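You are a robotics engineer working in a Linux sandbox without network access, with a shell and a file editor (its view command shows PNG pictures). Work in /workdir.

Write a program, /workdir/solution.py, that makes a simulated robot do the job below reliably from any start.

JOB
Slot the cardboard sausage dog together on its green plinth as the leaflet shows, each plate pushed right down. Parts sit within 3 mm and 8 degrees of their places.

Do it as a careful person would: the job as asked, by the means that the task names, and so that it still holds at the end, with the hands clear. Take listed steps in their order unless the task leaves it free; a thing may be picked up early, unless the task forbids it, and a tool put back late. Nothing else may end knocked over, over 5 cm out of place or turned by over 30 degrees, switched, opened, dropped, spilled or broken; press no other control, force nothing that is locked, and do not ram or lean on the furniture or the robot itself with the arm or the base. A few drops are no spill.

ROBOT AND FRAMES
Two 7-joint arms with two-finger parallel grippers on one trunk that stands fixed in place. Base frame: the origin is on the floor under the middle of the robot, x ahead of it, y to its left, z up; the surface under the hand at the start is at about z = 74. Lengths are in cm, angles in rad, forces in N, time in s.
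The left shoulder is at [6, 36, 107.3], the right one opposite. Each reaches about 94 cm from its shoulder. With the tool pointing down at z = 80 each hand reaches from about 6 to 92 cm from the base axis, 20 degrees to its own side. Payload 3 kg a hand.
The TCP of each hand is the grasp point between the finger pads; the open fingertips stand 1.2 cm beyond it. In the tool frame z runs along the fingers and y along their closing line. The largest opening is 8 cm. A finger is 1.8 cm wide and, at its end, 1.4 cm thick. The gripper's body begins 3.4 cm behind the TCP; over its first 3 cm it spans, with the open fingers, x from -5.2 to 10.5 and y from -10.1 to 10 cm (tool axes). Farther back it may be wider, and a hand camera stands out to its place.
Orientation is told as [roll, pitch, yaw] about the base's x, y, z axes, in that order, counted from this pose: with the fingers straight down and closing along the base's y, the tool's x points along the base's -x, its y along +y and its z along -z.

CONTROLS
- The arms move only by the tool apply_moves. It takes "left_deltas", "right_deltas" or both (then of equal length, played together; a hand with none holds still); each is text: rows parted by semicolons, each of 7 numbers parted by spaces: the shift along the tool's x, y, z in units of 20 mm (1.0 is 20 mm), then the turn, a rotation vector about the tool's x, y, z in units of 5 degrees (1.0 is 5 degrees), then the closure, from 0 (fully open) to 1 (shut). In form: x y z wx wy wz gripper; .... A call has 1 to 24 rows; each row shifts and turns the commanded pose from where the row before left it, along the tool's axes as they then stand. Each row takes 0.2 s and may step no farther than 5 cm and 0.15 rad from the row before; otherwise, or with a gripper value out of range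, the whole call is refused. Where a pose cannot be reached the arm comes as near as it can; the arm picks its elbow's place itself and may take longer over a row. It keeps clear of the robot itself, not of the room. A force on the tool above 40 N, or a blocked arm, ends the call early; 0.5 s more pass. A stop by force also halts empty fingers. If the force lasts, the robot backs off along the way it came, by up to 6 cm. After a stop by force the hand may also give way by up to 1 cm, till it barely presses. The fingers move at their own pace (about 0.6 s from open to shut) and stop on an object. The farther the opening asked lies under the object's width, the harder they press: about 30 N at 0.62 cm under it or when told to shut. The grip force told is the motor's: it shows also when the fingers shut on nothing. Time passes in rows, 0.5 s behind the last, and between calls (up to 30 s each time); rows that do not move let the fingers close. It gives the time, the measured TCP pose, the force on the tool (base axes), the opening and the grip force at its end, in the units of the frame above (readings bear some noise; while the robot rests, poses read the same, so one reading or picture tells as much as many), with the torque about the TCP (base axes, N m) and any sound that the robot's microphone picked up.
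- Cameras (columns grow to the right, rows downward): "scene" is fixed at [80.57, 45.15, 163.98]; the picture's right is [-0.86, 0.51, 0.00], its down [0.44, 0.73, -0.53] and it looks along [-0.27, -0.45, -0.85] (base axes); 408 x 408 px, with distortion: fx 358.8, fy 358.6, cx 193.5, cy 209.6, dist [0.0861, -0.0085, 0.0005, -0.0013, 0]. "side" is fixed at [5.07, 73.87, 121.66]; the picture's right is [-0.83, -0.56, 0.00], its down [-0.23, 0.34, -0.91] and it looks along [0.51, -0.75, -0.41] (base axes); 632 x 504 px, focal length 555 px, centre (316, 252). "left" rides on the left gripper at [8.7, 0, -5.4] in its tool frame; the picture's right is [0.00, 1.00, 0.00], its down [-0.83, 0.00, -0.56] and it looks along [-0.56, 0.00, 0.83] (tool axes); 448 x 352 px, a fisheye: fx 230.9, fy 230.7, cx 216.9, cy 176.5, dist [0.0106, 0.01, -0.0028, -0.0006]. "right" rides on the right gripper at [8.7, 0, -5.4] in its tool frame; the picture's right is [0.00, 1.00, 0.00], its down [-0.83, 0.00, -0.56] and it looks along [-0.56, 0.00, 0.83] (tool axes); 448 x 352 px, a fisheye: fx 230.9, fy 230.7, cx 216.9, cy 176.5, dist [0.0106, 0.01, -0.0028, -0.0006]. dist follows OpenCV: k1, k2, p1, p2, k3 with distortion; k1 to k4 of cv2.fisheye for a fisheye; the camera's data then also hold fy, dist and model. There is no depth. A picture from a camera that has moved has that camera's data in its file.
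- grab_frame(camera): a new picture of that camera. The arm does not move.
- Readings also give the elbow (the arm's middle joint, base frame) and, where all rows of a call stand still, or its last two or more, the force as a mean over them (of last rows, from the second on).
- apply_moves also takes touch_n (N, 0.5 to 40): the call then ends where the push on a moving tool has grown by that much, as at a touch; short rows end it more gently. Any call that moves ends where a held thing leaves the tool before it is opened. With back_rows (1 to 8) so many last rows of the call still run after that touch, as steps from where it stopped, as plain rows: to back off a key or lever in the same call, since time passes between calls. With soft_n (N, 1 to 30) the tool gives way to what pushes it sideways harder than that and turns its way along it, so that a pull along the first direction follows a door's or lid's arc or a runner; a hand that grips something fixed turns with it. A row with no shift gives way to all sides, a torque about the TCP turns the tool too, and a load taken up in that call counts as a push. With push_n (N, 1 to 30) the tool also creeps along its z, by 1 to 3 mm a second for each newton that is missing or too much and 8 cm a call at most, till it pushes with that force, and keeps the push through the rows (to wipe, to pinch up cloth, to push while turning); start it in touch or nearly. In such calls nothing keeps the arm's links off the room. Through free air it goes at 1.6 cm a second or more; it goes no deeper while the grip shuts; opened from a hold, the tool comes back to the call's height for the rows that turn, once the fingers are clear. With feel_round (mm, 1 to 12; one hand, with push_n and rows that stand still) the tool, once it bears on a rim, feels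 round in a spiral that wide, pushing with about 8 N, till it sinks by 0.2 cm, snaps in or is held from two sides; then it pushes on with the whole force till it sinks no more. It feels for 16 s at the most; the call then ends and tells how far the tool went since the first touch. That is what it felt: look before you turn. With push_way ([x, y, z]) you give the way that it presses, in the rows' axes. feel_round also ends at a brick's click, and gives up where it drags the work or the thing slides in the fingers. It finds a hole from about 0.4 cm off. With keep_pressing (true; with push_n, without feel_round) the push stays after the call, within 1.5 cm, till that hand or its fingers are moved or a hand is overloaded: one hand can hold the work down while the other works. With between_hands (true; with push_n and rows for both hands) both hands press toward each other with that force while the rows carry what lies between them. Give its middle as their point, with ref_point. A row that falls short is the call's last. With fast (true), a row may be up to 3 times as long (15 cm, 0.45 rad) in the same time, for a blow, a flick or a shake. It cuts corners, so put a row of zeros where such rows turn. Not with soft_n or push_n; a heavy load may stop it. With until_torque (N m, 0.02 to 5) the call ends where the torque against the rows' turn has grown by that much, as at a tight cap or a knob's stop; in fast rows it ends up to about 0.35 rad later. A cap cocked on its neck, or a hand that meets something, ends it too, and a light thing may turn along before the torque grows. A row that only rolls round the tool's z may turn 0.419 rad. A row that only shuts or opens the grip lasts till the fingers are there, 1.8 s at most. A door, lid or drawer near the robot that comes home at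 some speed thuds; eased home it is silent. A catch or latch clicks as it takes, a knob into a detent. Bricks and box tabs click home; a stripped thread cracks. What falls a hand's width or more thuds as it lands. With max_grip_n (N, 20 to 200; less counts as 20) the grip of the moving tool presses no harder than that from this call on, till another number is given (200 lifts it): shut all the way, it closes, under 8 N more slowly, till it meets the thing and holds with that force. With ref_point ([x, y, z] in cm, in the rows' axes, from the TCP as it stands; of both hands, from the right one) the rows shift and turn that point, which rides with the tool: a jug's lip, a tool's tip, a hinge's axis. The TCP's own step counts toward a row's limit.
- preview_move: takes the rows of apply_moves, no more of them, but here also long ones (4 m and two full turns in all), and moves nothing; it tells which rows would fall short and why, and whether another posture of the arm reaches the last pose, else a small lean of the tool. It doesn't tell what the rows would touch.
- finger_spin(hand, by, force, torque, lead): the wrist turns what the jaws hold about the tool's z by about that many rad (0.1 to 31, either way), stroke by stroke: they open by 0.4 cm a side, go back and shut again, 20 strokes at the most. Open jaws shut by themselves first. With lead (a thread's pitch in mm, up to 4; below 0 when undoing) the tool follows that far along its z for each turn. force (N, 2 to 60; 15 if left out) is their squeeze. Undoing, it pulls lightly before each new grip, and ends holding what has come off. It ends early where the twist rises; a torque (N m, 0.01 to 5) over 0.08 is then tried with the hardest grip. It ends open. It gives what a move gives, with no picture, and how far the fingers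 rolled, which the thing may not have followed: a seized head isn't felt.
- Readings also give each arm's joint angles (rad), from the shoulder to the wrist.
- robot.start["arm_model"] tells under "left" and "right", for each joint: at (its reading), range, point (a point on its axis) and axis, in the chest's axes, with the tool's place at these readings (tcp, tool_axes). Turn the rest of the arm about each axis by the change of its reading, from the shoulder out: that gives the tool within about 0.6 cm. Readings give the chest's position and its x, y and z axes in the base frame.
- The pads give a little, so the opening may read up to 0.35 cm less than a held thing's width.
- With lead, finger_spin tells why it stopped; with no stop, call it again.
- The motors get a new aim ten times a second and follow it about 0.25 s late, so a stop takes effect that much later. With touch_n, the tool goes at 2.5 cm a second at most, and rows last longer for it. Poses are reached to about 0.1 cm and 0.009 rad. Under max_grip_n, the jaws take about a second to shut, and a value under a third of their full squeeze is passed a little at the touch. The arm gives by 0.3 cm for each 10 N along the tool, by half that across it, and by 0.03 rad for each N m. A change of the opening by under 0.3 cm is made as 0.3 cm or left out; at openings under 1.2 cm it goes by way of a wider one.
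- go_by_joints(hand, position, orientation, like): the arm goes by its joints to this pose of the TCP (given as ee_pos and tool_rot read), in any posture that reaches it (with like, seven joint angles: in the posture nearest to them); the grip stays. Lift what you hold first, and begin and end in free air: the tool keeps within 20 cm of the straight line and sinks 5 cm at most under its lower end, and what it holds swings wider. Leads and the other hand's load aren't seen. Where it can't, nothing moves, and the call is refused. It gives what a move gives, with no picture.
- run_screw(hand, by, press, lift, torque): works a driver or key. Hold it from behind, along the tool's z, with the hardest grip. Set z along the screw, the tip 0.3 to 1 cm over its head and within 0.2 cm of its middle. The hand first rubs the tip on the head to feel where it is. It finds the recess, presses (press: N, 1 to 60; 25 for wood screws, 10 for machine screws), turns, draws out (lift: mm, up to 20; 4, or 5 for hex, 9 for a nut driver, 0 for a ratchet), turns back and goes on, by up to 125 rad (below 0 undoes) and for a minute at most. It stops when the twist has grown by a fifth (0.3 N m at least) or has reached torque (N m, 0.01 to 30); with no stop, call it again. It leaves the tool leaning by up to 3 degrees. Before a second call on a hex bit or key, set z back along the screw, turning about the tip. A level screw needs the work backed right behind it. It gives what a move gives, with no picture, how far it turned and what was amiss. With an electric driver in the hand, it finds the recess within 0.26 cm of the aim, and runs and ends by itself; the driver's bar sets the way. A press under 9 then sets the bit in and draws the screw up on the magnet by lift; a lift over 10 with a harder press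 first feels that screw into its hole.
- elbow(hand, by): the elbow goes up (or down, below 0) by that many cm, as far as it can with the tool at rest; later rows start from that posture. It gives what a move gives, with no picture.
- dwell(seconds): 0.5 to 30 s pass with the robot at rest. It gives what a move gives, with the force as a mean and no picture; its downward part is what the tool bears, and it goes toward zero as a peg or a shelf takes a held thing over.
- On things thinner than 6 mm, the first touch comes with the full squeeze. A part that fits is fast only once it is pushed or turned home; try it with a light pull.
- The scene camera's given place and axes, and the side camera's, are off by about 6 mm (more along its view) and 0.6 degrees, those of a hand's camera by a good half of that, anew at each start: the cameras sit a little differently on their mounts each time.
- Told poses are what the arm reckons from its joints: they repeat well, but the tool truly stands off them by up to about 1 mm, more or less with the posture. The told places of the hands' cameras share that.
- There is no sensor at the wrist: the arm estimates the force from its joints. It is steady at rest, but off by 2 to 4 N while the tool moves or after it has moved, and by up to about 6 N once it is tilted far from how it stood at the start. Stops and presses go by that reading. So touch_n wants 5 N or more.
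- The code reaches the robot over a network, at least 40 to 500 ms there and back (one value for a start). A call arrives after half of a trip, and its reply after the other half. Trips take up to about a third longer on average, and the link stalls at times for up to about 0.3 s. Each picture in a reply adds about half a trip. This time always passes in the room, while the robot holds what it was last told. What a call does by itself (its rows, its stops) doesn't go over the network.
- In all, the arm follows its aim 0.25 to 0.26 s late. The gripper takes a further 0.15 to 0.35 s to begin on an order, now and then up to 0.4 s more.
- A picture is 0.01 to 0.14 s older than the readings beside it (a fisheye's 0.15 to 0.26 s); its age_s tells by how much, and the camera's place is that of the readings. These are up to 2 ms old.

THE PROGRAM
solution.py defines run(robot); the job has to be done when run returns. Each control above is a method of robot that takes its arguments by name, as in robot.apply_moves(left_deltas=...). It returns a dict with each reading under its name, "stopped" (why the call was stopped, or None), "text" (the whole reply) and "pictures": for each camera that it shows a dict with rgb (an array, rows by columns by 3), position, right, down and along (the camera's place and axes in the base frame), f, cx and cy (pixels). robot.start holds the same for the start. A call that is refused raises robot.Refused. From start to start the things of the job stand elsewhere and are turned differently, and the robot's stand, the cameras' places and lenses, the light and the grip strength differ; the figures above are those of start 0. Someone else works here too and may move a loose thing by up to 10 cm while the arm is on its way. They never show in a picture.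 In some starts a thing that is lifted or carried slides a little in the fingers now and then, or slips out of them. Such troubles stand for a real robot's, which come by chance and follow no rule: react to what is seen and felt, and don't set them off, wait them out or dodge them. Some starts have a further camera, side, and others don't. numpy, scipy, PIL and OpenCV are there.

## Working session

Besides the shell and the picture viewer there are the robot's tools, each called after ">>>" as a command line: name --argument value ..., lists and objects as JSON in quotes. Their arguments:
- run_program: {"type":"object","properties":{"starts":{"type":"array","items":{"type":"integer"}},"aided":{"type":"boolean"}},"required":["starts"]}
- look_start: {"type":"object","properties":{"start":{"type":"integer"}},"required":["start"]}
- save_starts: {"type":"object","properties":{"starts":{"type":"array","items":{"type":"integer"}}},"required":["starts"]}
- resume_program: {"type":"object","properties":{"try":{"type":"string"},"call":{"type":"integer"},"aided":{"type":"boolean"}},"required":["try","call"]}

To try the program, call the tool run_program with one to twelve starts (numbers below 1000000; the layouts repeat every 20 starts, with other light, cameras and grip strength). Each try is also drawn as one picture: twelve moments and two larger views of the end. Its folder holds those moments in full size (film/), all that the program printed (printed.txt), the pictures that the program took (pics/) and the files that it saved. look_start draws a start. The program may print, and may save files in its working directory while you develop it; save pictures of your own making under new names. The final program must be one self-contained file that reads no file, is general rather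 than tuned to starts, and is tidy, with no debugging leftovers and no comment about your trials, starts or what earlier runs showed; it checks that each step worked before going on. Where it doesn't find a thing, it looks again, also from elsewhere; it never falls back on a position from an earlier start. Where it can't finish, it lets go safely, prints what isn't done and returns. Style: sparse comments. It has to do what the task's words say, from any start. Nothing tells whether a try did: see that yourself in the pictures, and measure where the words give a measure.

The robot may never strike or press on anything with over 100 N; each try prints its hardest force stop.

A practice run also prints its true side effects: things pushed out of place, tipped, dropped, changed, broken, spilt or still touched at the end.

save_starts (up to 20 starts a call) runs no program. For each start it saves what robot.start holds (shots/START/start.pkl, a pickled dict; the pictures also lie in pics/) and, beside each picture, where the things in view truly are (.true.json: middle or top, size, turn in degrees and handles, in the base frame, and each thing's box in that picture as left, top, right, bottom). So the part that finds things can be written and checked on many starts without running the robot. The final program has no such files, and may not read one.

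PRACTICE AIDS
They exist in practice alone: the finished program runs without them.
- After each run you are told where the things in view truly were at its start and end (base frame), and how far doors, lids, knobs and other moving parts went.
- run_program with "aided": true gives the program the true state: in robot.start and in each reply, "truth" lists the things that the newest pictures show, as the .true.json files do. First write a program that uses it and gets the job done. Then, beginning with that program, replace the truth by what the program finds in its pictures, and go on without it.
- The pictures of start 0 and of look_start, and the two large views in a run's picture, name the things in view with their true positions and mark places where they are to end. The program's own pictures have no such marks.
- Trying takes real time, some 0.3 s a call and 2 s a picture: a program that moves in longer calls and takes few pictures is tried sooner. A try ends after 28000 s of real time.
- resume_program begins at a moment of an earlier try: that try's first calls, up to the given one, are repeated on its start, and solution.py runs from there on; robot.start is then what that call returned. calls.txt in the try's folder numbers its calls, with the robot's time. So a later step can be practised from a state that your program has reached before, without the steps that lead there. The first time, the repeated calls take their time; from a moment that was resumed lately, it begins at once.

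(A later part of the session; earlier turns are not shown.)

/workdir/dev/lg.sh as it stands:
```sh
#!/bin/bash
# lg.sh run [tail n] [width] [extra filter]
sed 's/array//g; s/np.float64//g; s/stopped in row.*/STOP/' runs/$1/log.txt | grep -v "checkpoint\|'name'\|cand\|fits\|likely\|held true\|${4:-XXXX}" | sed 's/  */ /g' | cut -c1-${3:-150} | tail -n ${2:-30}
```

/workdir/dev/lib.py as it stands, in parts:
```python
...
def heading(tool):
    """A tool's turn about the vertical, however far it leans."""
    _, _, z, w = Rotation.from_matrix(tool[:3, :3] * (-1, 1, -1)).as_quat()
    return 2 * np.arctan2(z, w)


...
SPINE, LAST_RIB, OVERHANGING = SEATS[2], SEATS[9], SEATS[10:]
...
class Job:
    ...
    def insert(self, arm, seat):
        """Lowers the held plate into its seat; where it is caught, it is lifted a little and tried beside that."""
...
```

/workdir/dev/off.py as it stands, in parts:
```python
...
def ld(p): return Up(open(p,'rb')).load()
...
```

>>> run_program --starts '[301,303,304,306,308,309,311,313,315,317,318,319]' --aided true

```text
start 301: the program ran to its end; ended at 1340 s after 618 calls; force stops 0; side effects: none; picture: runs/040_start301/film.png
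truly, at the start (base frame, cm): green plinth middle [63.2, 3.3, 75.3], turned -93.0 degrees; body plate middle [48.4, 6.3, 79.8], turned -93.0 degrees; leg plate middle [70.9, 38.3, 79.4], turned -93.0 degrees; leg plate middle [67.5, -19.6, 79.4], turned -93.0 degrees; red rib middle [63.0, 30.0, 78.2], turned -93.0 degrees; yellow rib middle [55.6, 30.4, 77.9], turned -93.0 degrees; red rib middle [59.6, -27.9, 78.2], turned -93.0 degrees; yellow rib middle [52.2, -27.5, 77.9], turned -93.0 degrees; blue rib middle [45.3, -18.3, 77.7], turned -93.0 degrees; yellow rib middle [44.8, -27.1, 77.9], turned -93.0 degrees; blue rib middle [52.7, -18.7, 77.7], turned -93.0 degrees; green collar middle [63.5, 38.8, 78.4], turned -93.0 degrees; head plate middle [70.4, 29.5, 77.7], turned -93.0 degrees; muzzle plate middle [48.2, 30.8, 77.0], turned -93.0 degrees; nose plate middle [48.7, 39.6, 76.5], turned -93.0 degrees; ear plate middle [56.1, 39.2, 78.2], turned -93.0 degrees
truly, at the end (base frame, cm): green plinth middle [63.1, 2.5, 75.3], turned -93.0 degrees; body plate middle [63.3, 5.6, 83.4], turned -93.0 degrees; leg plate middle [63.7, 12.1, 79.4], turned -3.0 degrees; leg plate middle [62.6, -7.1, 79.4], turned 177.0 degrees; red rib middle [63.5, 9.7, 81.0], turned -3.0 degrees; yellow rib middle [63.4, 7.3, 81.0], turned -3.0 degrees; red rib middle [63.3, 4.9, 81.0], turned 177.0 degrees; yellow rib middle [62.8, -2.3, 81.0], turned 177.0 degrees; blue rib middle [63.0, 0.1, 81.0], turned 177.0 degrees; yellow rib middle [63.1, 2.5, 81.0], turned 177.0 degrees; blue rib middle [62.7, -4.7, 81.0], turned 177.0 degrees; green collar middle [63.8, 14.5, 82.8], turned -3.0 degrees; head plate middle [64.0, 17.2, 85.9], turned -3.0 degrees; muzzle plate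 middle [45.5, 30.5, 77.0], turned -92.0 degrees; nose plate middle [45.8, 39.6, 76.5], turned -92.0 degrees; ear plate middle [53.2, 39.1, 78.2], turned -92.0 degrees
Enough('stuck') 12 618 1340 drops 1

start 303: the program ran to its end; ended at 817 s after 423 calls; force stops 0; side effects: none; picture: runs/040_start303/film.png
truly, at the start (base frame, cm): green plinth middle [63.6, 6.9, 75.3], turned -91.0 degrees; body plate middle [48.7, 9.4, 79.8], turned -91.0 degrees; leg plate middle [70.0, 42.2, 79.4], turned -91.0 degrees; leg plate middle [68.7, -15.8, 79.4], turned -91.0 degrees; red rib middle [62.4, 33.6, 78.2], turned -91.0 degrees; yellow rib middle [55.0, 33.8, 77.9], turned -91.0 degrees; red rib middle [61.1, -24.4, 78.2], turned -91.0 degrees; yellow rib middle [53.7, -24.2, 77.9], turned -91.0 degrees; blue rib middle [46.5, -15.3, 77.7], turned -91.0 degrees; yellow rib middle [46.3, -24.1, 77.9], turned -91.0 degrees; blue rib middle [53.9, -15.4, 77.7], turned -91.0 degrees; green collar middle [62.6, 42.4, 78.4], turned -91.0 degrees; head plate middle [69.8, 33.4, 77.7], turned -91.0 degrees; muzzle plate middle [47.6, 33.9, 77.0], turned -91.0 degrees; nose plate middle [47.8, 42.7, 76.5], turned -91.0 degrees; ear plate middle [55.2, 42.6, 78.2], turned -91.0 degrees
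truly, at the end (base frame, cm): green plinth middle [63.4, 6.0, 75.3], turned -92.0 degrees; body plate middle [63.5, 9.1, 83.4], turned -92.0 degrees; leg plate middle [63.8, 15.6, 79.4], turned -2.0 degrees; leg plate middle [63.0, -3.6, 79.4], turned 178.0 degrees; red rib middle [63.7, 13.2, 81.0], turned -2.0 degrees; yellow rib middle [63.6, 10.8, 81.0], turned -2.0 degrees; red rib middle [63.5, 8.4, 81.0], turned 178.0 degrees; yellow rib middle [63.2, 1.2, 81.0], turned 178.0 degrees; blue rib middle [63.3, 3.6, 81.0], turned 178.0 degrees; yellow rib middle [63.4, 6.0, 81.0], turned 178.0 degrees; blue rib middle [63.1, -1.3, 81.0], turned 178.0 degrees; green collar middle [63.9, 18.0, 82.8], turned -2.0 degrees; head plate middle [64.0, 20.8, 85.9], turned -4.0 degrees; muzzle plate middle [64.1, 24.0, 84.9], turned -3.0 degrees; nose plate middle [64.2, 26.4, 85.2], turned -2.0 degrees; ear plate middle [65.9, 20.7, 86.2], turned -93.0 degrees
DONE 16 423 817 drops 0

start 304: the program ran to its end; ended at 934 s after 473 calls; force stops 0; side effects: none; picture: runs/040_start304/film.png
truly, at the start (base frame, cm): green plinth middle [61.5, 7.3, 75.3], turned 80.0 degrees; body plate middle [47.2, 4.4, 79.8], turned -91.0 degrees; leg plate middle [68.2, 37.5, 79.4], turned -91.0 degrees; leg plate middle [67.5, -20.5, 79.4], turned -91.0 degrees; red rib middle [60.7, 28.7, 78.2], turned -91.0 degrees; yellow rib middle [53.3, 28.8, 77.9], turned -91.0 degrees; red rib middle [60.0, -29.3, 78.2], turned -91.0 degrees; yellow rib middle [52.6, -29.2, 77.9], turned -91.0 degrees; blue rib middle [45.3, -20.3, 77.7], turned -91.0 degrees; yellow rib middle [45.2, -29.1, 77.9], turned -91.0 degrees; blue rib middle [52.7, -20.4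, 77.7], turned -91.0 degrees; green collar middle [60.8, 37.5, 78.4], turned -91.0 degrees; head plate middle [68.1, 28.7, 77.7], turned -91.0 degrees; muzzle plate middle [45.9, 28.9, 77.0], turned -91.0 degrees; nose plate middle [46.0, 37.7, 76.5], turned -91.0 degrees; ear plate middle [53.4, 37.6, 78.2], turned -91.0 degrees
truly, at the end (base frame, cm): green plinth middle [61.3, 3.3, 75.3], turned 64.0 degrees; body plate middle [62.7, 6.1, 83.4], turned -116.0 degrees; leg plate middle [65.6, 12.0, 79.4], turned -26.0 degrees; leg plate middle [57.1, -5.2, 79.4], turned 154.0 degrees; red rib middle [64.5, 9.8, 81.0], turned -26.0 degrees; yellow rib middle [63.5, 7.7, 81.0], turned -26.0 degrees; red rib middle [62.4, 5.5, 81.0], turned 154.0 degrees; yellow rib middle [59.2, -0.9, 81.0], turned 153.0 degrees; blue rib middle [60.3, 1.2, 81.0], turned 154.0 degrees; yellow rib middle [61.3, 3.4, 81.0], turned 154.0 degrees; blue rib middle [58.1, -3.1, 81.0], turned 154.0 degrees; green collar middle [66.6, 14.1, 82.8], turned -26.0 degrees; head plate middle [67.9, 16.6, 85.9], turned -27.0 degrees; muzzle plate middle [69.3, 19.5, 84.9], turned -26.0 degrees; nose plate middle [70.4, 21.6, 85.2], turned -26.0 degrees; ear plate middle [69.7, 15.7, 86.2], turned -117.0 degrees
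DONE 16 473 933 drops 0

start 306: the program ran to its end; ended at 1251 s after 554 calls; force stops 0; side effects: sausage rib is still touched; picture: runs/040_start306/film.png
truly, at the start (base frame, cm): green plinth middle [61.0, -4.3, 75.3], turned -52.0 degrees; body plate middle [45.7, 0.4, 79.8], turned -88.0 degrees; leg plate middle [64.9, 34.6, 79.4], turned -88.0 degrees; leg plate middle [67.3, -23.4, 79.4], turned -88.0 degrees; red rib middle [57.8, 25.5, 78.2], turned -88.0 degrees; yellow rib middle [50.4, 25.1, 77.9], turned -88.0 degrees; red rib middle [60.3, -32.5, 78.2], turned -88.0 degrees; yellow rib middle [52.9, -32.8, 77.9], turned -88.0 degrees; blue rib middle [45.1, -24.3, 77.7], turned -88.0 degrees; yellow rib middle [45.5, -33.1, 77.9], turned -88.0 degrees; blue rib middle [52.5, -24.0, 77.7], turned -88.0 degrees; green collar middle [57.5, 34.3, 78.4], turned -88.0 degrees; head plate middle [65.2, 25.8, 77.7], turned -88.0 degrees; muzzle plate middle [43.1, 24.8, 77.0], turned -88.0 degrees; nose plate middle [42.7, 33.6, 76.5], turned -88.0 degrees; ear plate middle [50.1, 33.9, 78.2], turned -88.0 degrees
truly, at the end (base frame, cm): green plinth middle [61.0, -4.5, 75.3], turned -52.0 degrees; body plate middle [59.2, -2.0, 83.4], turned -52.0 degrees; leg plate middle [55.2, 3.1, 79.4], turned 38.0 degrees; leg plate middle [67.0, -12.0, 79.4], turned -142.0 degrees; red rib middle [56.7, 1.3, 81.0], turned 38.0 degrees; yellow rib middle [64.0, -8.2, 81.0], turned 38.0 degrees; red rib middle [59.6, -2.5, 81.0], turned -142.0 degrees; yellow rib middle [61.1, -4.4, 81.0], turned -143.0 degrees; blue rib middle [62.6, -6.3, 81.0], turned -143.0 degrees; yellow rib middle [58.1, -0.6, 81.0], turned -143.0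 degrees; blue rib middle [65.5, -10.1, 81.0], turned -142.0 degrees; green collar middle [53.7, 5.1, 82.8], turned 38.0 degrees; head plate middle [52.0, 7.3, 85.9], turned 38.0 degrees; muzzle plate middle [50.0, 9.8, 84.9], turned 38.0 degrees; nose plate middle [48.6, 11.7, 85.2], turned 38.0 degrees; ear plate middle [53.6, 8.5, 86.1], turned -52.0 degrees
Enough('stuck') 15 554 1250 drops 0

start 308: the program ran to its end; ended at 808 s after 428 calls; force stops 0; side effects: none; picture: runs/040_start308/film.png
truly, at the start (base frame, cm): green plinth middle [65.9, -2.9, 75.3], turned -92.0 degrees; body plate middle [50.9, -0.3, 79.8], turned -92.0 degrees; leg plate middle [72.7, 32.3, 79.4], turned -92.0 degrees; leg plate middle [70.7, -25.7, 79.4], turned -92.0 degrees; red rib middle [65.0, 23.7, 78.2], turned -92.0 degrees; yellow rib middle [57.6, 24.0, 77.9], turned -92.0 degrees; red rib middle [63.0, -34.2, 78.2], turned -92.0 degrees; yellow rib middle [55.6, -34.0, 77.9], turned -92.0 degrees; blue rib middle [48.5, -24.9, 77.7], turned -92.0 degrees; yellow rib middle [48.2, -33.7, 77.9], turned -92.0 degrees; blue rib middle [55.9, -25.2, 77.7], turned -92.0 degrees; green collar middle [65.3, 32.5, 78.4], turned -92.0 degrees; head plate middle [72.4, 23.5, 77.7], turned -92.0 degrees; muzzle plate middle [50.2, 24.2, 77.0], turned -92.0 degrees; nose plate middle [50.5, 33.0, 76.5], turned -92.0 degrees; ear plate middle [57.9, 32.8, 78.2], turned -92.0 degrees
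truly, at the end (base frame, cm): green plinth middle [65.6, -3.8, 75.3], turned -93.0 degrees; body plate middle [65.8, -0.7, 83.4], turned -93.0 degrees; leg plate middle [66.1, 5.8, 79.4], turned -3.0 degrees; leg plate middle [65.2, -13.4, 79.4], turned 177.0 degrees; red rib middle [66.0, 3.4, 81.0], turned -3.0 degrees; yellow rib middle [65.9, 1.0, 81.0], turned -3.0 degrees; red rib middle [65.8, -1.4, 81.0], turned 177.0 degrees; yellow rib middle [65.6, -3.8, 81.0], turned 177.0 degrees; blue rib middle [65.3, -11.0, 81.0], turned 177.0 degrees; yellow rib middle [65.4, -8.6, 81.0], turned 178.0 degrees; blue rib middle [65.6, -6.2, 81.0], turned 178.0 degrees; green collar middle [66.3, 8.2, 82.8], turned -3.0 degrees; head plate middle [66.3, 11.0, 85.9], turned -4.0 degrees; muzzle plate middle [66.5, 14.2, 84.9], turned -3.0 degrees; nose plate middle [66.7, 16.6, 85.2], turned -3.0 degrees; ear plate middle [68.3, 10.8, 86.2], turned -94.0 degrees
DONE 16 428 807 drops 0

start 309: the program ran to its end; ended at 1178 s after 572 calls; force stops 0; side effects: none; picture: runs/040_start309/film.png
truly, at the start (base frame, cm): green plinth middle [67.6, 13.9, 75.3], turned -87.0 degrees; body plate middle [52.5, 15.2, 79.8], turned -87.0 degrees; leg plate middle [71.3, 49.5, 79.4], turned -87.0 degrees; leg plate middle [74.4, -8.4, 79.4], turned -87.0 degrees; red rib middle [64.4, 40.4, 78.2], turned -87.0 degrees; yellow rib middle [57.0, 40.0, 77.9], turned -87.0 degrees; red rib middle [67.5, -17.6, 78.2], turned -87.0 degrees; yellow rib middle [60.1, -18.0, 77.9], turned -87.0 degrees; blue rib middle [52.2, -9.6, 77.7], turned -87.0 degrees; yellow rib middle [52.7, -18.3, 77.9], turned -87.0 degrees; blue rib middle [59.6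, -9.2, 77.7], turned -87.0 degrees; green collar middle [64.0, 49.1, 78.4], turned -87.0 degrees; head plate middle [71.8, 40.7, 77.7], turned -87.0 degrees; muzzle plate middle [49.6, 39.6, 77.0], turned -87.0 degrees; nose plate middle [49.2, 48.4, 76.5], turned -87.0 degrees; ear plate middle [56.6, 48.8, 78.2], turned -87.0 degrees
truly, at the end (base frame, cm): green plinth middle [67.4, 12.9, 75.3], turned -86.0 degrees; body plate middle [67.3, 16.1, 83.4], turned -87.0 degrees; leg plate middle [66.9, 22.5, 79.4], turned 3.0 degrees; leg plate middle [68.0, 3.4, 79.4], turned -177.0 degrees; red rib middle [67.1, 20.1, 81.0], turned 3.0 degrees; yellow rib middle [67.2, 17.8, 81.0], turned 3.0 degrees; red rib middle [67.3, 15.4, 81.0], turned 3.0 degrees; yellow rib middle [67.5, 13.0, 81.0], turned 4.0 degrees; blue rib middle [67.8, 5.8, 81.0], turned -176.0 degrees; yellow rib middle [67.7, 8.2, 81.0], turned -177.0 degrees; blue rib middle [67.6, 10.6, 81.0], turned -177.0 degrees; green collar middle [66.8, 25.0, 82.8], turned 3.0 degrees; head plate middle [66.6, 27.7, 85.9], turned 4.0 degrees; muzzle plate middle [66.4, 31.0, 84.9], turned 3.0 degrees; nose plate middle [66.3, 33.3, 85.2], turned 3.0 degrees; ear plate middle [68.6, 27.9, 86.2], turned -86.0 degrees
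DONE 16 572 1177 drops 1

start 311: the program ran to its end; ended at 688 s after 408 calls; force stops 0; side effects: none; picture: runs/040_start311/film.png
truly, at the start (base frame, cm): green plinth middle [64.6, 5.9, 75.3], turned -99.0 degrees; body plate middle [51.9, 5.1, 79.8], turned -86.0 degrees; leg plate middle [70.1, 39.8, 79.4], turned -86.0 degrees; leg plate middle [74.2, -18.0, 79.4], turned -86.0 degrees; red rib middle [63.3, 30.5, 78.2], turned -86.0 degrees; yellow rib middle [55.9, 30.0, 77.9], turned -86.0 degrees; red rib middle [67.4, -27.3, 78.2], turned -86.0 degrees; yellow rib middle [60.1, -27.9, 77.9], turned -86.0 degrees; blue rib middle [52.0, -19.6, 77.7], turned -86.0 degrees; yellow rib middle [52.7, -28.4, 77.9], turned -86.0 degrees; blue rib middle [59.4, -19.1, 77.7], turned -86.0 degrees; green collar middle [62.7, 39.3, 78.4], turned -86.0 degrees; head plate middle [70.7, 31.1, 77.7], turned -86.0 degrees; muzzle plate middle [48.5, 29.5, 77.0], turned -86.0 degrees; nose plate middle [47.9, 38.3, 76.5], turned -86.0 degrees; ear plate middle [55.3, 38.8, 78.2], turned -86.0 degrees
truly, at the end (base frame, cm): green plinth middle [64.3, 3.8, 75.3], turned -99.0 degrees; body plate middle [64.7, 6.9, 83.4], turned -99.0 degrees; leg plate middle [65.7, 13.3, 79.4], turned -9.0 degrees; leg plate middle [62.8, -5.7, 79.4], turned 171.0 degrees; red rib middle [65.4, 10.9, 81.0], turned -9.0 degrees; yellow rib middle [65.0, 8.5, 81.0], turned -9.0 degrees; red rib middle [64.6, 6.2, 81.0], turned 171.0 degrees; yellow rib middle [64.2, 3.8, 81.0], turned 172.0 degrees; blue rib middle [63.1, -3.3, 81.0], turned 171.0 degrees; yellow rib middle [63.5, -0.9, 81.0], turned 171.0 degrees; blue rib middle [63.9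, 1.4, 81.0], turned 172.0 degrees; green collar middle [66.1, 15.6, 82.8], turned -9.0 degrees; head plate middle [66.5, 18.4, 85.9], turned -9.0 degrees; muzzle plate middle [67.0, 21.6, 84.9], turned -10.0 degrees; nose plate middle [47.9, 38.3, 76.5], turned -86.0 degrees; ear plate middle [55.3, 38.8, 78.2], turned -86.0 degrees
Enough('stuck') 13 408 688 drops 0

start 313: the program ran to its end; ended at 815 s after 473 calls; force stops 0; side effects: none; picture: runs/040_start313/film.png
truly, at the start (base frame, cm): green plinth middle [69.8, 9.3, 75.3], turned 106.0 degrees; body plate middle [53.9, 7.2, 79.8], turned -95.0 degrees; leg plate middle [77.3, 38.5, 79.4], turned -95.0 degrees; leg plate middle [72.2, -19.2, 79.4], turned -95.0 degrees; red rib middle [69.1, 30.4, 78.2], turned -95.0 degrees; yellow rib middle [61.8, 31.1, 77.9], turned -95.0 degrees; red rib middle [64.1, -27.4, 78.2], turned -95.0 degrees; yellow rib middle [56.7, -26.7, 77.9], turned -95.0 degrees; blue rib middle [50.1, -17.3, 77.7], turned -95.0 degrees; yellow rib middle [49.3, -26.1, 77.9], turned -95.0 degrees; blue rib middle [57.5, -17.9, 77.7], turned -95.0 degrees; green collar middle [69.9, 39.2, 78.4], turned -95.0 degrees; head plate middle [76.5, 29.8, 77.7], turned -95.0 degrees; muzzle plate middle [54.4, 31.7, 77.0], turned -95.0 degrees; nose plate middle [55.2, 40.5, 76.5], turned -95.0 degrees; ear plate middle [62.5, 39.8, 78.2], turned -95.0 degrees
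truly, at the end (base frame, cm): green plinth middle [69.7, 5.5, 75.3], turned 115.0 degrees; body plate middle [68.5, 8.4, 83.4], turned -65.0 degrees; leg plate middle [65.7, 14.2, 79.4], turned 25.0 degrees; leg plate middle [73.9, -3.1, 79.4], turned -155.0 degrees; red rib middle [66.7, 12.1, 81.0], turned 25.0 degrees; yellow rib middle [67.8, 9.9, 81.0], turned 25.0 degrees; red rib middle [68.8, 7.7, 81.0], turned -155.0 degrees; yellow rib middle [71.9, 1.2, 81.0], turned -155.0 degrees; blue rib middle [70.8, 3.4, 81.0], turned -155.0 degrees; yellow rib middle [69.8, 5.5, 81.0], turned -155.0 degrees; blue rib middle [72.9, -0.9, 81.0], turned -155.0 degrees; green collar middle [64.7, 16.4, 82.8], turned 25.0 degrees; head plate middle [63.5, 19.0, 85.9], turned 23.0 degrees; muzzle plate middle [62.2, 21.9, 84.9], turned 26.0 degrees; nose plate middle [61.2, 24.0, 85.2], turned 25.0 degrees; ear plate middle [65.3, 19.7, 86.2], turned -68.0 degrees
DONE 16 473 815 drops 1

start 315: the program ran to its end; ended at 873 s after 487 calls; force stops 0; side effects: none; picture: runs/040_start315/film.png
truly, at the start (base frame, cm): green plinth middle [66.7, 13.8, 75.3], turned -90.0 degrees; body plate middle [51.7, 16.0, 79.8], turned -90.0 degrees; leg plate middle [72.5, 49.2, 79.4], turned -90.0 degrees; leg plate middle [72.2, -8.8, 79.4], turned -90.0 degrees; red rib middle [65.1, 40.4, 78.2], turned -90.0 degrees; yellow rib middle [57.7, 40.4, 77.9], turned -90.0 degrees; red rib middle [64.8, -17.6, 78.2], turned -90.0 degrees; yellow rib middle [57.4, -17.6, 77.9], turned -90.0 degrees; blue rib middle [50.0, -8.7, 77.7], turned -90.0 degrees; yellow rib middle [50.0, -17.5, 77.9], turned -90.0 degrees; blue rib middle [57.4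, -8.8, 77.7], turned -90.0 degrees; green collar middle [65.1, 49.2, 78.4], turned -90.0 degrees; head plate middle [72.5, 40.4, 77.7], turned -90.0 degrees; muzzle plate middle [50.3, 40.5, 77.0], turned -90.0 degrees; nose plate middle [50.3, 49.3, 76.5], turned -90.0 degrees; ear plate middle [57.7, 49.2, 78.2], turned -90.0 degrees
truly, at the end (base frame, cm): green plinth middle [66.4, 12.7, 75.3], turned -90.0 degrees; body plate middle [66.3, 15.8, 83.4], turned -90.0 degrees; leg plate middle [66.4, 22.3, 79.4], turned 0.0 degrees; leg plate middle [66.3, 3.1, 79.4], turned 180.0 degrees; red rib middle [66.3, 19.9, 81.0], turned 0.0 degrees; yellow rib middle [66.3, 17.5, 81.0], turned 0.0 degrees; red rib middle [66.4, 15.1, 81.0], turned -1.0 degrees; yellow rib middle [66.3, 7.9, 81.0], turned 180.0 degrees; blue rib middle [66.3, 10.3, 81.0], turned -180.0 degrees; yellow rib middle [66.3, 12.7, 81.0], turned 180.0 degrees; blue rib middle [66.3, 5.5, 81.0], turned 0.0 degrees; green collar middle [66.4, 24.7, 82.8], turned 0.0 degrees; head plate middle [69.9, 40.5, 76.2], turned -90.0 degrees; muzzle plate middle [50.3, 40.5, 77.0], turned -91.0 degrees; nose plate middle [50.4, 49.3, 76.5], turned -90.0 degrees; ear plate middle [57.8, 49.2, 78.2], turned -90.0 degrees
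Enough('stuck') 11 487 873 drops 1

start 317: the program ran to its end; ended at 1339 s after 767 calls; force stops 1, the hardest at 40 N; side effects: none; picture: runs/040_start317/film.png
truly, at the start (base frame, cm): green plinth middle [59.7, 5.1, 75.3], turned -90.0 degrees; body plate middle [44.7, 7.2, 79.8], turned -90.0 degrees; leg plate middle [65.3, 40.5, 79.4], turned -90.0 degrees; leg plate middle [65.3, -17.5, 79.4], turned -90.0 degrees; red rib middle [57.9, 31.7, 78.2], turned -90.0 degrees; yellow rib middle [50.5, 31.7, 77.9], turned -90.0 degrees; red rib middle [57.9, -26.3, 78.2], turned -90.0 degrees; yellow rib middle [50.5, -26.3, 77.9], turned -90.0 degrees; blue rib middle [43.1, -17.5, 77.7], turned -90.0 degrees; yellow rib middle [43.1, -26.3, 77.9], turned -90.0 degrees; blue rib middle [50.5, -17.5, 77.7], turned -90.0 degrees; green collar middle [57.9, 40.5, 78.4], turned -90.0 degrees; head plate middle [65.3, 31.7, 77.7], turned -90.0 degrees; muzzle plate middle [43.1, 31.7, 77.0], turned -90.0 degrees; nose plate middle [43.1, 40.5, 76.5], turned -90.0 degrees; ear plate middle [50.5, 40.5, 78.2], turned -90.0 degrees
truly, at the end (base frame, cm): green plinth middle [59.5, 4.1, 75.3], turned -91.0 degrees; body plate middle [59.4, 7.2, 83.4], turned -90.0 degrees; leg plate middle [59.5, 13.7, 79.4], turned -1.0 degrees; leg plate middle [59.4, -5.5, 79.4], turned 179.0 degrees; red rib middle [59.5, 11.4, 81.0], turned -1.0 degrees; yellow rib middle [59.5, 9.0, 81.0], turned -1.0 degrees; red rib middle [59.5, 6.6, 81.0], turned 179.0 degrees; yellow rib middle [59.4, -0.7, 81.0], turned 180.0 degrees; blue rib middle [59.4, 1.8, 81.0], turned 179.0 degrees; yellow rib middle [59.4, 4.2, 81.0], turned 178.0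 degrees; blue rib middle [59.4, -3.0, 81.0], turned -179.0 degrees; green collar middle [59.5, 16.2, 82.8], turned 0.0 degrees; head plate middle [59.5, 18.9, 85.9], turned 0.0 degrees; muzzle plate middle [59.5, 22.1, 84.9], turned -1.0 degrees; nose plate middle [59.6, 24.5, 85.2], turned 180.0 degrees; ear plate middle [61.5, 18.9, 86.2], turned -91.0 degrees
DONE 16 767 1338 drops 1

start 318: the program ran to its end; ended at 948 s after 515 calls; force stops 0; side effects: none; picture: runs/040_start318/film.png
truly, at the start (base frame, cm): green plinth middle [71.2, 11.9, 75.3], turned -106.0 degrees; body plate middle [58.1, 11.4, 79.8], turned -92.0 degrees; leg plate middle [79.8, 44.0, 79.4], turned -92.0 degrees; leg plate middle [77.9, -14.0, 79.4], turned -92.0 degrees; red rib middle [72.1, 35.4, 78.2], turned -92.0 degrees; yellow rib middle [64.7, 35.7, 77.9], turned -92.0 degrees; red rib middle [70.2, -22.5, 78.2], turned -92.0 degrees; yellow rib middle [62.8, -22.3, 77.9], turned -92.0 degrees; blue rib middle [55.7, -13.2, 77.7], turned -92.0 degrees; yellow rib middle [55.4, -22.0, 77.9], turned -92.0 degrees; blue rib middle [63.1, -13.5, 77.7], turned -92.0 degrees; green collar middle [72.4, 44.2, 78.4], turned -92.0 degrees; head plate middle [79.5, 35.2, 77.7], turned -92.0 degrees; muzzle plate middle [57.3, 35.9, 77.0], turned -92.0 degrees; nose plate middle [57.6, 44.7, 76.5], turned -92.0 degrees; ear plate middle [65.0, 44.5, 78.2], turned -92.0 degrees
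truly, at the end (base frame, cm): green plinth middle [71.0, 8.8, 75.3], turned -106.0 degrees; body plate middle [71.9, 11.8, 83.4], turned -106.0 degrees; leg plate middle [73.7, 18.0, 79.4], turned -16.0 degrees; leg plate middle [68.4, -0.4, 79.4], turned 164.0 degrees; red rib middle [73.1, 15.7, 81.0], turned -16.0 degrees; yellow rib middle [72.4, 13.4, 81.0], turned -16.0 degrees; red rib middle [71.7, 11.1, 81.0], turned -16.0 degrees; yellow rib middle [69.7, 4.2, 81.0], turned 164.0 degrees; blue rib middle [70.4, 6.5, 81.0], turned 164.0 degrees; yellow rib middle [71.1, 8.8, 81.0], turned -16.0 degrees; blue rib middle [69.1, 1.9, 81.0], turned 164.0 degrees; green collar middle [74.4, 20.3, 82.8], turned -16.0 degrees; head plate middle [75.2, 23.0, 85.9], turned -16.0 degrees; muzzle plate middle [76.1, 26.1, 84.9], turned -16.0 degrees; nose plate middle [76.8, 28.4, 85.2], turned -16.0 degrees; ear plate middle [77.1, 22.4, 86.2], turned -106.0 degrees
DONE 16 515 948 drops 1

start 319: the program ran to its end; ended at 716 s after 432 calls; force stops 0; side effects: none; picture: runs/040_start319/film.png
truly, at the start (base frame, cm): green plinth middle [62.1, 14.0, 75.3], turned -93.0 degrees; body plate middle [47.2, 16.8, 79.8], turned -93.0 degrees; leg plate middle [69.4, 49.1, 79.4], turned -93.0 degrees; leg plate middle [66.6, -8.9, 79.4], turned -93.0 degrees; red rib middle [61.6, 40.6, 78.2], turned -93.0 degrees; yellow rib middle [54.2, 41.0, 77.9], turned -93.0 degrees; red rib middle [58.8, -17.3, 78.2], turned -93.0 degrees; yellow rib middle [51.4, -17.0, 77.9], turned -93.0 degrees; blue rib middle [44.4, -7.8, 77.7], turned -93.0 degrees; yellow rib middle [44.0, -16.6, 77.9], turned -93.0 degrees; blue rib middle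 [51.8, -8.2, 77.7], turned -93.0 degrees; green collar middle [62.0, 49.4, 78.4], turned -93.0 degrees; head plate middle [69.0, 40.3, 77.7], turned -93.0 degrees; muzzle plate middle [46.8, 41.3, 77.0], turned -93.0 degrees; nose plate middle [47.2, 50.1, 76.5], turned -93.0 degrees; ear plate middle [54.6, 49.8, 78.2], turned -93.0 degrees
truly, at the end (base frame, cm): green plinth middle [61.9, 13.1, 75.3], turned -92.0 degrees; body plate middle [62.1, 16.2, 83.4], turned -93.0 degrees; leg plate middle [62.4, 22.7, 79.4], turned -2.0 degrees; leg plate middle [61.5, 3.5, 79.4], turned 178.0 degrees; red rib middle [62.3, 20.3, 81.0], turned -2.0 degrees; yellow rib middle [62.2, 17.9, 81.0], turned -3.0 degrees; red rib middle [62.0, 15.5, 81.0], turned 177.0 degrees; yellow rib middle [61.7, 8.3, 81.0], turned 177.0 degrees; blue rib middle [61.8, 10.7, 81.0], turned 178.0 degrees; yellow rib middle [61.9, 13.1, 81.0], turned 177.0 degrees; blue rib middle [61.6, 6.0, 81.0], turned 177.0 degrees; green collar middle [62.5, 25.1, 82.8], turned -3.0 degrees; head plate middle [62.6, 27.9, 85.9], turned -3.0 degrees; muzzle plate middle [62.8, 31.1, 84.9], turned -3.0 degrees; nose plate middle [62.9, 33.5, 85.2], turned -3.0 degrees; ear plate middle [64.5, 27.8, 86.2], turned -93.0 degrees
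DONE 16 432 716 drops 0
```

```bash
cd /workdir; for d in runs/040_*; do echo "== $d"; grep "SETBACK\|BUG\|SOUND\|unwind" $d/log.txt | sed 's/  */ /g' | cut -c1-210; done
```

```text
== runs/040_start301
[273 482s] SETBACK chaos: dropped collar at row 3 [63.49 38.1 96.64]
[334 600s] SETBACK the head plate is not where it stood [70.06 29.7 74.96]
[387 746s] unwind left [-1.95 0.59 1.82 2.5 -0.73 0.94 -0.4 ]
[452 904s] SETBACK no muzzle plate is to be had None
[535 1117s] SETBACK no muzzle plate is to be had None
[577 1240s] unwind left [-2.35 0.26 2.21 2.54 -0.28 0.77 -0.72]
[618 1340s] SETBACK no muzzle plate is to be had None
== runs/040_start303
== runs/040_start304
[129 246s] SETBACK the red rib slipped out of the fingers [60.73 28.68 83.49]
== runs/040_start306
[358 753s] unwind left [-2.25 0.29 2.1 2.53 -0.34 0.79 -0.69]
[397 842s] SETBACK the ear plate slipped out of the fingers [50.29 20.97 98.52]
[435 931s] SETBACK the left arm was stopped: stopped in row 1 (right hand): the held thing left the tool; the commanded pose is n None
[437 939s] SETBACK the ear plate slipped out of the fingers [44.86 -6.77 84.83]
[489 1088s] unwind left [-2.31 0.26 2.16 2.54 -0.32 0.78 -0.69]
[554 1250s] SETBACK the ear plate slipped out of the fingers [50.09 12.81 98.34]
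== runs/040_start308
== runs/040_start309
[202 401s] unwind left [-2.07 0.41 1.93 2.52 -0.52 0.85 -0.55]
[274 557s] SETBACK chaos: dropped yellow rib at row 10 [63.95 1.54 92.22]
== runs/040_start311
[356 580s] unwind left [-2.14 0.35 1.99 2.52 -0.43 0.82 -0.63]
[360 591s] SETBACK the dog is not where it stood [64.22 3.87 76.03]
[376 623s] SETBACK the dog is not where it stood [64.24 3.82 76.03]
[392 656s] SETBACK the dog is not where it stood [64.24 3.84 76.03]
[408 688s] SETBACK the dog is not where it stood [64.24 3.82 76.03]
== runs/040_start313
[385 643s] SETBACK chaos: dropped ear plate at row 5 [55.22 0.81 85.49]
[397 672s] unwind left [-2.19 0.31 2.04 2.53 -0.38 0.79 -0.65]
== runs/040_start315
[143 246s] SETBACK the yellow rib slipped out of the fingers [62.16 28.69 96.4 ]
[232 408s] SETBACK chaos: dropped red rib at row 7 [58.95 13.81 92.57]
[360 639s] SETBACK the blue rib slipped out of the fingers [57.39 -8.97 91.84]
[416 744s] unwind left [-2.02 0.47 1.88 2.52 -0.6 0.86 -0.5 ]
[435 784s] SETBACK the collar does not go into its slot None
[487 873s] SETBACK the head plate slipped out of the fingers [71.78 38.75 95.61]
== runs/040_start317
[44 68s] SETBACK chaos: dropped leg plate at row 10 [60.72 18.97 90.32]
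[171 302s] SETBACK the red rib slipped out of the fingers [57.96 31.7 83.46]
[425 735s] SETBACK the nose plate slipped out of the fingers [54. 29.75 93.09]
[585 1004s] SETBACK the nose plate slipped out of the fingers [45.4 -4.42 94.49]
[712 1240s] unwind left [-2.01 0.48 1.87 2.51 -0.61 0.87 -0.49]
== runs/040_start318
[234 423s] unwind left [-2.02 0.47 1.88 2.51 -0.59 0.88 -0.49]
[375 680s] SETBACK chaos: dropped nose plate at row 5 [63.02 40.94 93.79]
[377 686s] unwind right [-1.86 0.47 1.9 2.52 -0.58 0.88 -0.32]
== runs/040_start319
```

```bash
cd /workdir && dev/lg.sh 040_start311 400 170 | awk -F'[][ ]' '$2>=300' | head -44; echo; dev/lg.sh 040_start301 400 170 | awk -F'[][ ]' '$2>=262' | head -70
```

```text
[301 505s] sink 1.86 of 1.85 (2.17, 2.6100000000000003, 4.78) [-0.8 0.3 1.3]
[305 510s] press -0.06 [-1. -1.3 6.7]
[306 512s] final head plate [0. 0.02 0.01] dyaw 0.1 tilt 1
[310 517s] take left muzzle plate 0.92 [ 0.01 -0.07 0.06] [ 0.27 0.06 -0.01]
[310 517s] true-est muzzle plate [-0.06 -0.04 0.02] dyaw -0.1 tilt 0
[317 533s] measure body plate 0.82 [-0.01 0.01 0.06] [-0.27 -0.14 -0.07]
[320 537s] sink 2.23 of 0.4 (1.95, 1.33, 3.2799999999999994) [-0.2 -0.8 2.1]
[323 540s] sink 2.18 of 0.4 (1.95, 1.33, 3.2799999999999994) [-0.6 0.2 3.6]
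[328 545s] sink 2.1 of 0.4 (1.95, 1.33, 3.2799999999999994) [0.3 0. 1.8]
[334 551s] sink 2.12 of 0.4 (1.95, 1.33, 3.2799999999999994) [-0.6 0.2 1.9]
[339 556s] sink 0.99 of 0.4 (1.95, 1.33, 3.2799999999999994) [-0.8 -0.2 1.3]
[344 560s] sink 0.76 of 0.4 (1.95, 1.33, 3.2799999999999994) [-0.6 -0.1 1.5]
[348 566s] press -0.29 [-0.3 1.8 3.8]
[349 567s] final muzzle plate [-0.12 -0.06 -0.02] dyaw -0.7 tilt 0
[351 572s] joints right [-0.59 -0.22 0.64 2.54 0.19 0.78 -0.9 ]
[355 577s] check muzzle plate 0.84 [ 0.12 -0.21 -0.16] [-2.17 -0.94 0.52]
[356 580s] joints left [-2.14 0.35 1.99 2.52 -0.43 0.82 -0.63]
[356 580s] unwind left [-2.14 0.35 1.99 2.52 -0.43 0.82 -0.63]
[357 585s] unwound [ 0.46 -0.18 -0.6 2.54 -0.15 0.76 -0.83] None [50.07 42.07 96.63]
[360 591s] press 0.5 [-0.4 0.5 1.5]
[360 591s] SETBACK the dog is not where it stood [64.22 3.87 76.03]
[362 596s] joints right [-0.6 -0.23 0.65 2.54 0.2 0.78 -0.9 ]
[372 613s] follow plinth [(0.86), (0.83)] [0.05 0.03 0.02] [0. 0.12 0.39]
[372 613s] follow holder [(0.96), (0.93)] [ 0.16 -0.13 0.03] [-0. 0.03 -0.2 ]
[373 617s] joints left [ 0.24 -0.17 -0.38 2.55 -0.08 0.74 -0.88]
[376 623s] press 0.56 [0.1 0.5 0.4]
[376 623s] SETBACK the dog is not where it stood [64.24 3.82 76.03]
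[378 628s] joints right [-0.68 -0.24 0.74 2.54 0.24 0.79 -0.93]
[388 645s] follow plinth [(0.84), (0.81)] [-0.02 -0. -0. ] [ 0.03 -0. -0.11]
[388 645s] follow holder [(0.95), (0.92)] [-0.03 0. 0.02] [ 0. 0.01 -0.03]
[389 650s] joints left [ 0.07 -0.16 -0.21 2.55 -0.04 0.74 -0.9 ]
[392 656s] press 0.52 [-0.5 1.2 1.1]
[392 656s] SETBACK the dog is not where it stood [64.24 3.84 76.03]
[394 660s] joints right [-0.73 -0.25 0.78 2.54 0.26 0.79 -0.95]
[404 677s] follow plinth [(0.85), (0.82)] [0.02 0.01 0. ] [0.09 0.12 0.15]
[404 677s] follow holder [(0.96), (0.93)] [0.04 0.01 0.01] [-0. 0.04 0.01]
[405 682s] joints left [-0.11 -0.16 -0.03 2.55 -0. 0.75 -0.93]
[408 688s] press 0.56 [-0.5 0.8 1.7]
[408 688s] SETBACK the dog is not where it stood [64.24 3.82 76.03]
[408 688s] EXC Enough('stuck') 

[264 465s] take left collar 0.95 [ 0.04 -0.09 0.07] [ 0.63 1.34 -0.01]
[264 465s] true-est collar [-0.02 -0.05 0.07] dyaw 0.3 tilt 0
[273 482s] SETBACK chaos: dropped collar at row 3 [63.49 38.1 96.64]
[275 487s] joints right [-0.1 -0.16 0.15 2.55 0.04 0.76 -0.79]
[285 502s] found collar [61.65 37.94 78.54] [-0.56 0.11 0.82] [ 0.82 -0.05 0.57]
[285 502s] true-est collar [-0.05 -0.04 0.06] dyaw -0.0 tilt 34
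[290 516s] rescue left collar 0.0 [61.65 37.94 78.54] [-0.56 0.11 0.82] [ 0.82 -0.05 0.57]
[290 516s] true-est collar [-0.05 -0.04 0.06] dyaw -0.0 tilt 34
[290 516s] options 1073 ways 32
[291 516s] grip left collar faces [60.55 38.01 80.38] [ 0. 0. -1.] 4.65 2.76 [0. 0. 0.]
[295 526s] down 0.01 None
[296 527s] shut 0.38
[300 540s] touch 0.69
[302 541s] measure holder 1.0 [ 0. -0.02 0.06] [-0. 0.01 0.34]
[305 546s] sink -0.01 of 0.0 (1.15, 1.15, 1.15) [0. 0.2 1.2]
[312 557s] take left collar 0.98 [-0.03 -0.11 0.04] [-0.09 -0.2 -0.01]
[312 557s] true-est collar [ 0.03 -0.12 0.02] dyaw 0.1 tilt 0
[320 578s] press -0.02 [-2.3 -0.8 8.8]
[322 580s] measure body plate 0.86 [-0.03 -0.03 -0.02] [-0.2 -0.05 0.02]
[325 587s] sink 0.4 of 0.4 (3.37, 2.1699999999999995, 5.539999999999999) [-0.1 -0.9 1.3]
[329 593s] press -0.11 [-1.3 0.2 7. ]
[330 594s] final collar [ 0.23 -0.06 0.03] dyaw -0.8 tilt 0
[334 600s] take left head plate 0.09 [ 0.07 -0.02 -0.26] [-0.08 -0.11 0. ]
[334 600s] true-est head plate [-2.28 -0.01 0.04] dyaw 2.7 tilt 0
[334 600s] SETBACK the head plate is not where it stood [70.06 29.7 74.96]
[336 604s] joints right [-0.1 -0.16 0.15 2.55 0.04 0.76 -0.79]
[346 621s] present? ear plate 0.13
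[346 621s] present? muzzle plate 0.33
[376 701s] present? nose plate 0.14
[376 701s] found nose plate [45.67 39.59 76.51] [ 0.17 -0.04 0.98] [-0.99 0.03 0.17]
[376 701s] true-est nose plate [ 0.13 0.01 -0.01] dyaw 0.1 tilt 0
[387 746s] joints left [-1.95 0.59 1.82 2.5 -0.73 0.94 -0.4 ]
[387 746s] unwind left [-1.95 0.59 1.82 2.5 -0.73 0.94 -0.4 ]
[388 751s] unwound [ 0.48 -0.19 -0.62 2.54 -0.17 0.76 -0.8 ] None [49.99 41.81 96.7 ]
[431 867s] press -0.02 [-1.2 -1.3 10.2]
[435 873s] take left head plate 0.96 [ 0.06 0.09 -0.01] [ 0.64 -0.1 0.03]
[435 873s] true-est head plate [-0. -0.15 0.02] dyaw 0.3 tilt 0
[442 889s] measure body plate 0.81 [-0.05 0.06 -0.2 ] [-0.21 -0.09 -0.02]
[447 896s] sink 1.83 of 1.85 (2.17, 2.6100000000000003, 4.78) [-0.6 0.6 0.2]
[451 902s] press -0.12 [-1.4 1.1 6.6]
[452 904s] final head plate [ 0. -0.19 -0.05] dyaw 0.3 tilt 1
[452 904s] SETBACK no muzzle plate is to be had None
[454 908s] joints right [-0.38 -0.18 0.43 2.55 0.12 0.76 -0.84]
[495 1021s] joints left [-0.44 -0.16 0.32 2.55 0.08 0.74 -0.99]
[535 1117s] SETBACK no muzzle plate is to be had None
[536 1131s] joints right [-1.19 -0.48 1.25 2.52 0.6 0.89 -1.19]
[577 1240s] joints left [-2.35 0.26 2.21 2.54 -0.28 0.77 -0.72]
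[577 1240s] unwind left [-2.35 0.26 2.21 2.54 -0.28 0.77 -0.72]
[578 1246s] unwound [ 0.5 -0.19 -0.63 2.54 -0.16 0.76 -0.81] None [49.9 41.66 96.48]
[618 1340s] SETBACK no muzzle plate is to be had None
[618 1340s] EXC Enough('stuck') 
```

```bash
cd /workdir && python3 - <<'EOF'
import sys; sys.path.insert(0,'dev')
from off import *
np.set_printoptions(precision=2)
for f in sorted(glob.glob('runs/040_start311/ck_*.pkl'))[-7:]:
    J,n=ld(f)
    a=J.right; print(n,len(J.dog),J.steadied,a.p,round(heading(a.T),2),a.T[:3,2],a.joints,a.force,a.opening,a.stop)
    print('    rib',J.dog[LAST_RIB].p,'body',J.dog[SPINE].p, 'plinth',J.plinth.p,J.floor)
EOF
grep -n "press\|measure body" runs/040_start311/log.txt | sed 's/  */ /g' | cut -c1-100 | tail -22; grep "'name'" runs/040_start311/log.txt | cut -c1-150 | sed -n 1,12p
```

```text
282 11 True [63.42 -2.93 85.2 ] 0.71 [ 0.28  0.24 -0.93] [-0.02  0.64  0.49  2.   -0.68  0.24  0.27] [0.  0.1 7.9] 0.0 None
    rib [63.09 -3.16 78.29] body [64.21  3.95 78.85] plinth [64.22  3.96 76.05] 74.64103535258974
306 12 True [63.42 -2.93 85.2 ] 0.71 [ 0.28  0.24 -0.93] [-0.02  0.64  0.49  2.   -0.68  0.24  0.27] [0.  0.1 7.9] 0.0 None
    rib [63.14 -3.26 78.28] body [64.28  3.85 78.83] plinth [64.29  3.85 76.03] 74.64103535258974
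355 13 False [ 50.04 -33.93  97.54] 0.8 [ 0.  0. -1.] [-0.59 -0.22  0.64  2.54  0.19  0.78 -0.9 ] [-0.3  1.8  0.8] 0.0 None
    rib [63.06 -3.23 78.28] body [64.22  3.87 78.83] plinth [64.22  3.87 76.03] 74.64103535258974
360 13 True [63.41 -2.79 85.67] 0.7 [ 0.29  0.24 -0.93] [-0.03  0.64  0.51  2.   -0.69  0.26  0.27] [-0.4  0.5  1.5] 0.0 None
    rib [63.06 -3.23 78.28] body [64.22  3.87 78.83] plinth [64.22  3.87 76.03] 74.64103535258974
376 13 True [63.44 -2.86 85.74] 0.72 [ 0.28  0.24 -0.93] [-0.05  0.64  0.53  2.   -0.7   0.27  0.27] [0.1 0.5 0.4] 0.0 None
    rib [63.13 -3.29 78.28] body [64.24  3.82 78.83] plinth [64.24  3.82 76.03] 74.64103535258974
392 13 True [63.47 -2.84 85.7 ] 0.72 [ 0.28  0.25 -0.93] [-0.08  0.65  0.56  2.   -0.75  0.27  0.3 ] [-0.5  1.2  1.1] 0.0 None
    rib [63.11 -3.27 78.28] body [64.24  3.84 78.83] plinth [64.24  3.84 76.03] 74.64103535258974
408 13 True [63.48 -2.94 85.74] 0.71 [ 0.28  0.24 -0.93] [-0.1   0.66  0.58  1.99 -0.77  0.29  0.32] [-0.5  0.8  1.7] 0.0 None
    rib [63.14 -3.3  78.28] body [64.24  3.82 78.83] plinth [64.24  3.82 76.03] 74.64103535258974
47:[153 253s] press -0.09 [-0.7 0.4 7. ]
53:[166 278s] measure body plate 0.9 [-0.11 0.03 -0.03] [-0.11 -0.53 -0.09]
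56:[176 292s] press -0.02 [0.5 0.2 7.7]
61:[187 315s] measure body plate 0.87 [ 0.06 -0.08 -0. ] [-0.01 0.53 0.14]
64:[195 327s] press 0.06 [-1. 0.3 8. ]
69:[207 349s] measure body plate 0.92 [-0.02 0.02 0.05] [-0.02 -0.17 -0.08]
72:[217 363s] press 0.06 [-0.9 -0.2 8.9]
77:[230 386s] measure body plate 0.93 [ 0.01 0.01 -0.04] [ 0.07 -0.12 0.07]
80:[239 399s] press 0.03 [-0.4 0.7 8.5]
85:[252 422s] measure body plate 0.88 [-0.01 0.07 -0.06] [ 0.11 -0.39 0.04]
88:[259 433s] press -0.05 [-0.3 0.8 7.9]
91:[263 440s] press -0.03 [0. 0.1 7.9]
94:[275 462s] measure body plate 0.87 [-0.06 -0.05 0.05] [ 0.09 0.42 -0.04]
97:[281 473s] press -0.12 [-0.1 -0.4 7.1]
102:[295 497s] measure body plate 0.88 [ 0.09 -0.02 -0.08] [ 0.21 -0.15 0.13]
105:[305 510s] press -0.06 [-1. -1.3 6.7]
110:[317 533s] measure body plate 0.82 [-0.01 0.01 0.06] [-0.27 -0.14 -0.07]
123:[348 566s] press -0.29 [-0.3 1.8 3.8]
131:[360 591s] press 0.5 [-0.4 0.5 1.5]
138:[376 623s] press 0.56 [0.1 0.5 0.4]
145:[392 656s] press 0.52 [-0.5 1.2 1.1]
152:[408 688s] press 0.56 [-0.5 0.8 1.7]
[408 688s] {'name': 'green plinth', 'centre': [64.3, 3.8, 75.3], 'size': [25.0, 9.0, 1.4], 'yaw': -99.0, 'tilt': 0, 'foot_top_z': [74.6, 76.0]}
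[408 688s] {'name': 'body plate', 'centre': [64.7, 6.9, 83.4], 'size': [37.0, 0.4, 9.2], 'yaw': -99.0, 'tilt': 0, 'foot_top_z': [78.8, 88.0]}
[408 688s] {'name': 'leg plate', 'centre': [65.7, 13.3, 79.4], 'size': [5.6, 0.4, 8.8], 'yaw': -9.0, 'tilt': 0, 'foot_top_z': [75.0, 83.8]}
[408 688s] {'name': 'leg plate', 'centre': [62.8, -5.7, 79.4], 'size': [5.6, 0.4, 8.8], 'yaw': 171.0, 'tilt': 0, 'foot_top_z': [75.0, 83.8]}
[408 688s] {'name': 'red rib', 'centre': [65.4, 10.9, 81.0], 'size': [5.8, 0.4, 6.4], 'yaw': -9.0, 'tilt': 0, 'foot_top_z': [77.8, 84.2]}
[408 688s] {'name': 'yellow rib', 'centre': [65.0, 8.5, 81.0], 'size': [5.4, 0.4, 5.8], 'yaw': -9.0, 'tilt': 0, 'foot_top_z': [78.1, 83.9]}
[408 688s] {'name': 'red rib', 'centre': [64.6, 6.2, 81.0], 'size': [5.8, 0.4, 6.4], 'yaw': 171.0, 'tilt': 0, 'foot_top_z': [77.8, 84.2]}
[408 688s] {'name': 'yellow rib', 'centre': [64.2, 3.8, 81.0], 'size': [5.4, 0.4, 5.8], 'yaw': 172.0, 'tilt': 0, 'foot_top_z': [78.1, 83.9]}
[408 688s] {'name': 'blue rib', 'centre': [63.1, -3.3, 81.0], 'size': [5.0, 0.4, 5.4], 'yaw': 171.0, 'tilt': 0, 'foot_top_z': [78.3, 83.7]}
[408 688s] {'name': 'yellow rib', 'centre': [63.5, -0.9, 81.0], 'size': [5.4, 0.4, 5.8], 'yaw': 171.0, 'tilt': 0, 'foot_top_z': [78.1, 83.9]}
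[408 688s] {'name': 'blue rib', 'centre': [63.9, 1.4, 81.0], 'size': [5.0, 0.4, 5.4], 'yaw': 172.0, 'tilt': 0, 'foot_top_z': [78.3, 83.7]}
[408 688s] {'name': 'green collar', 'centre': [66.1, 15.6, 82.8], 'size': [4.4, 0.4, 6.8], 'yaw': -9.0, 'tilt': 0, 'foot_top_z': [79.4, 86.2]}
```

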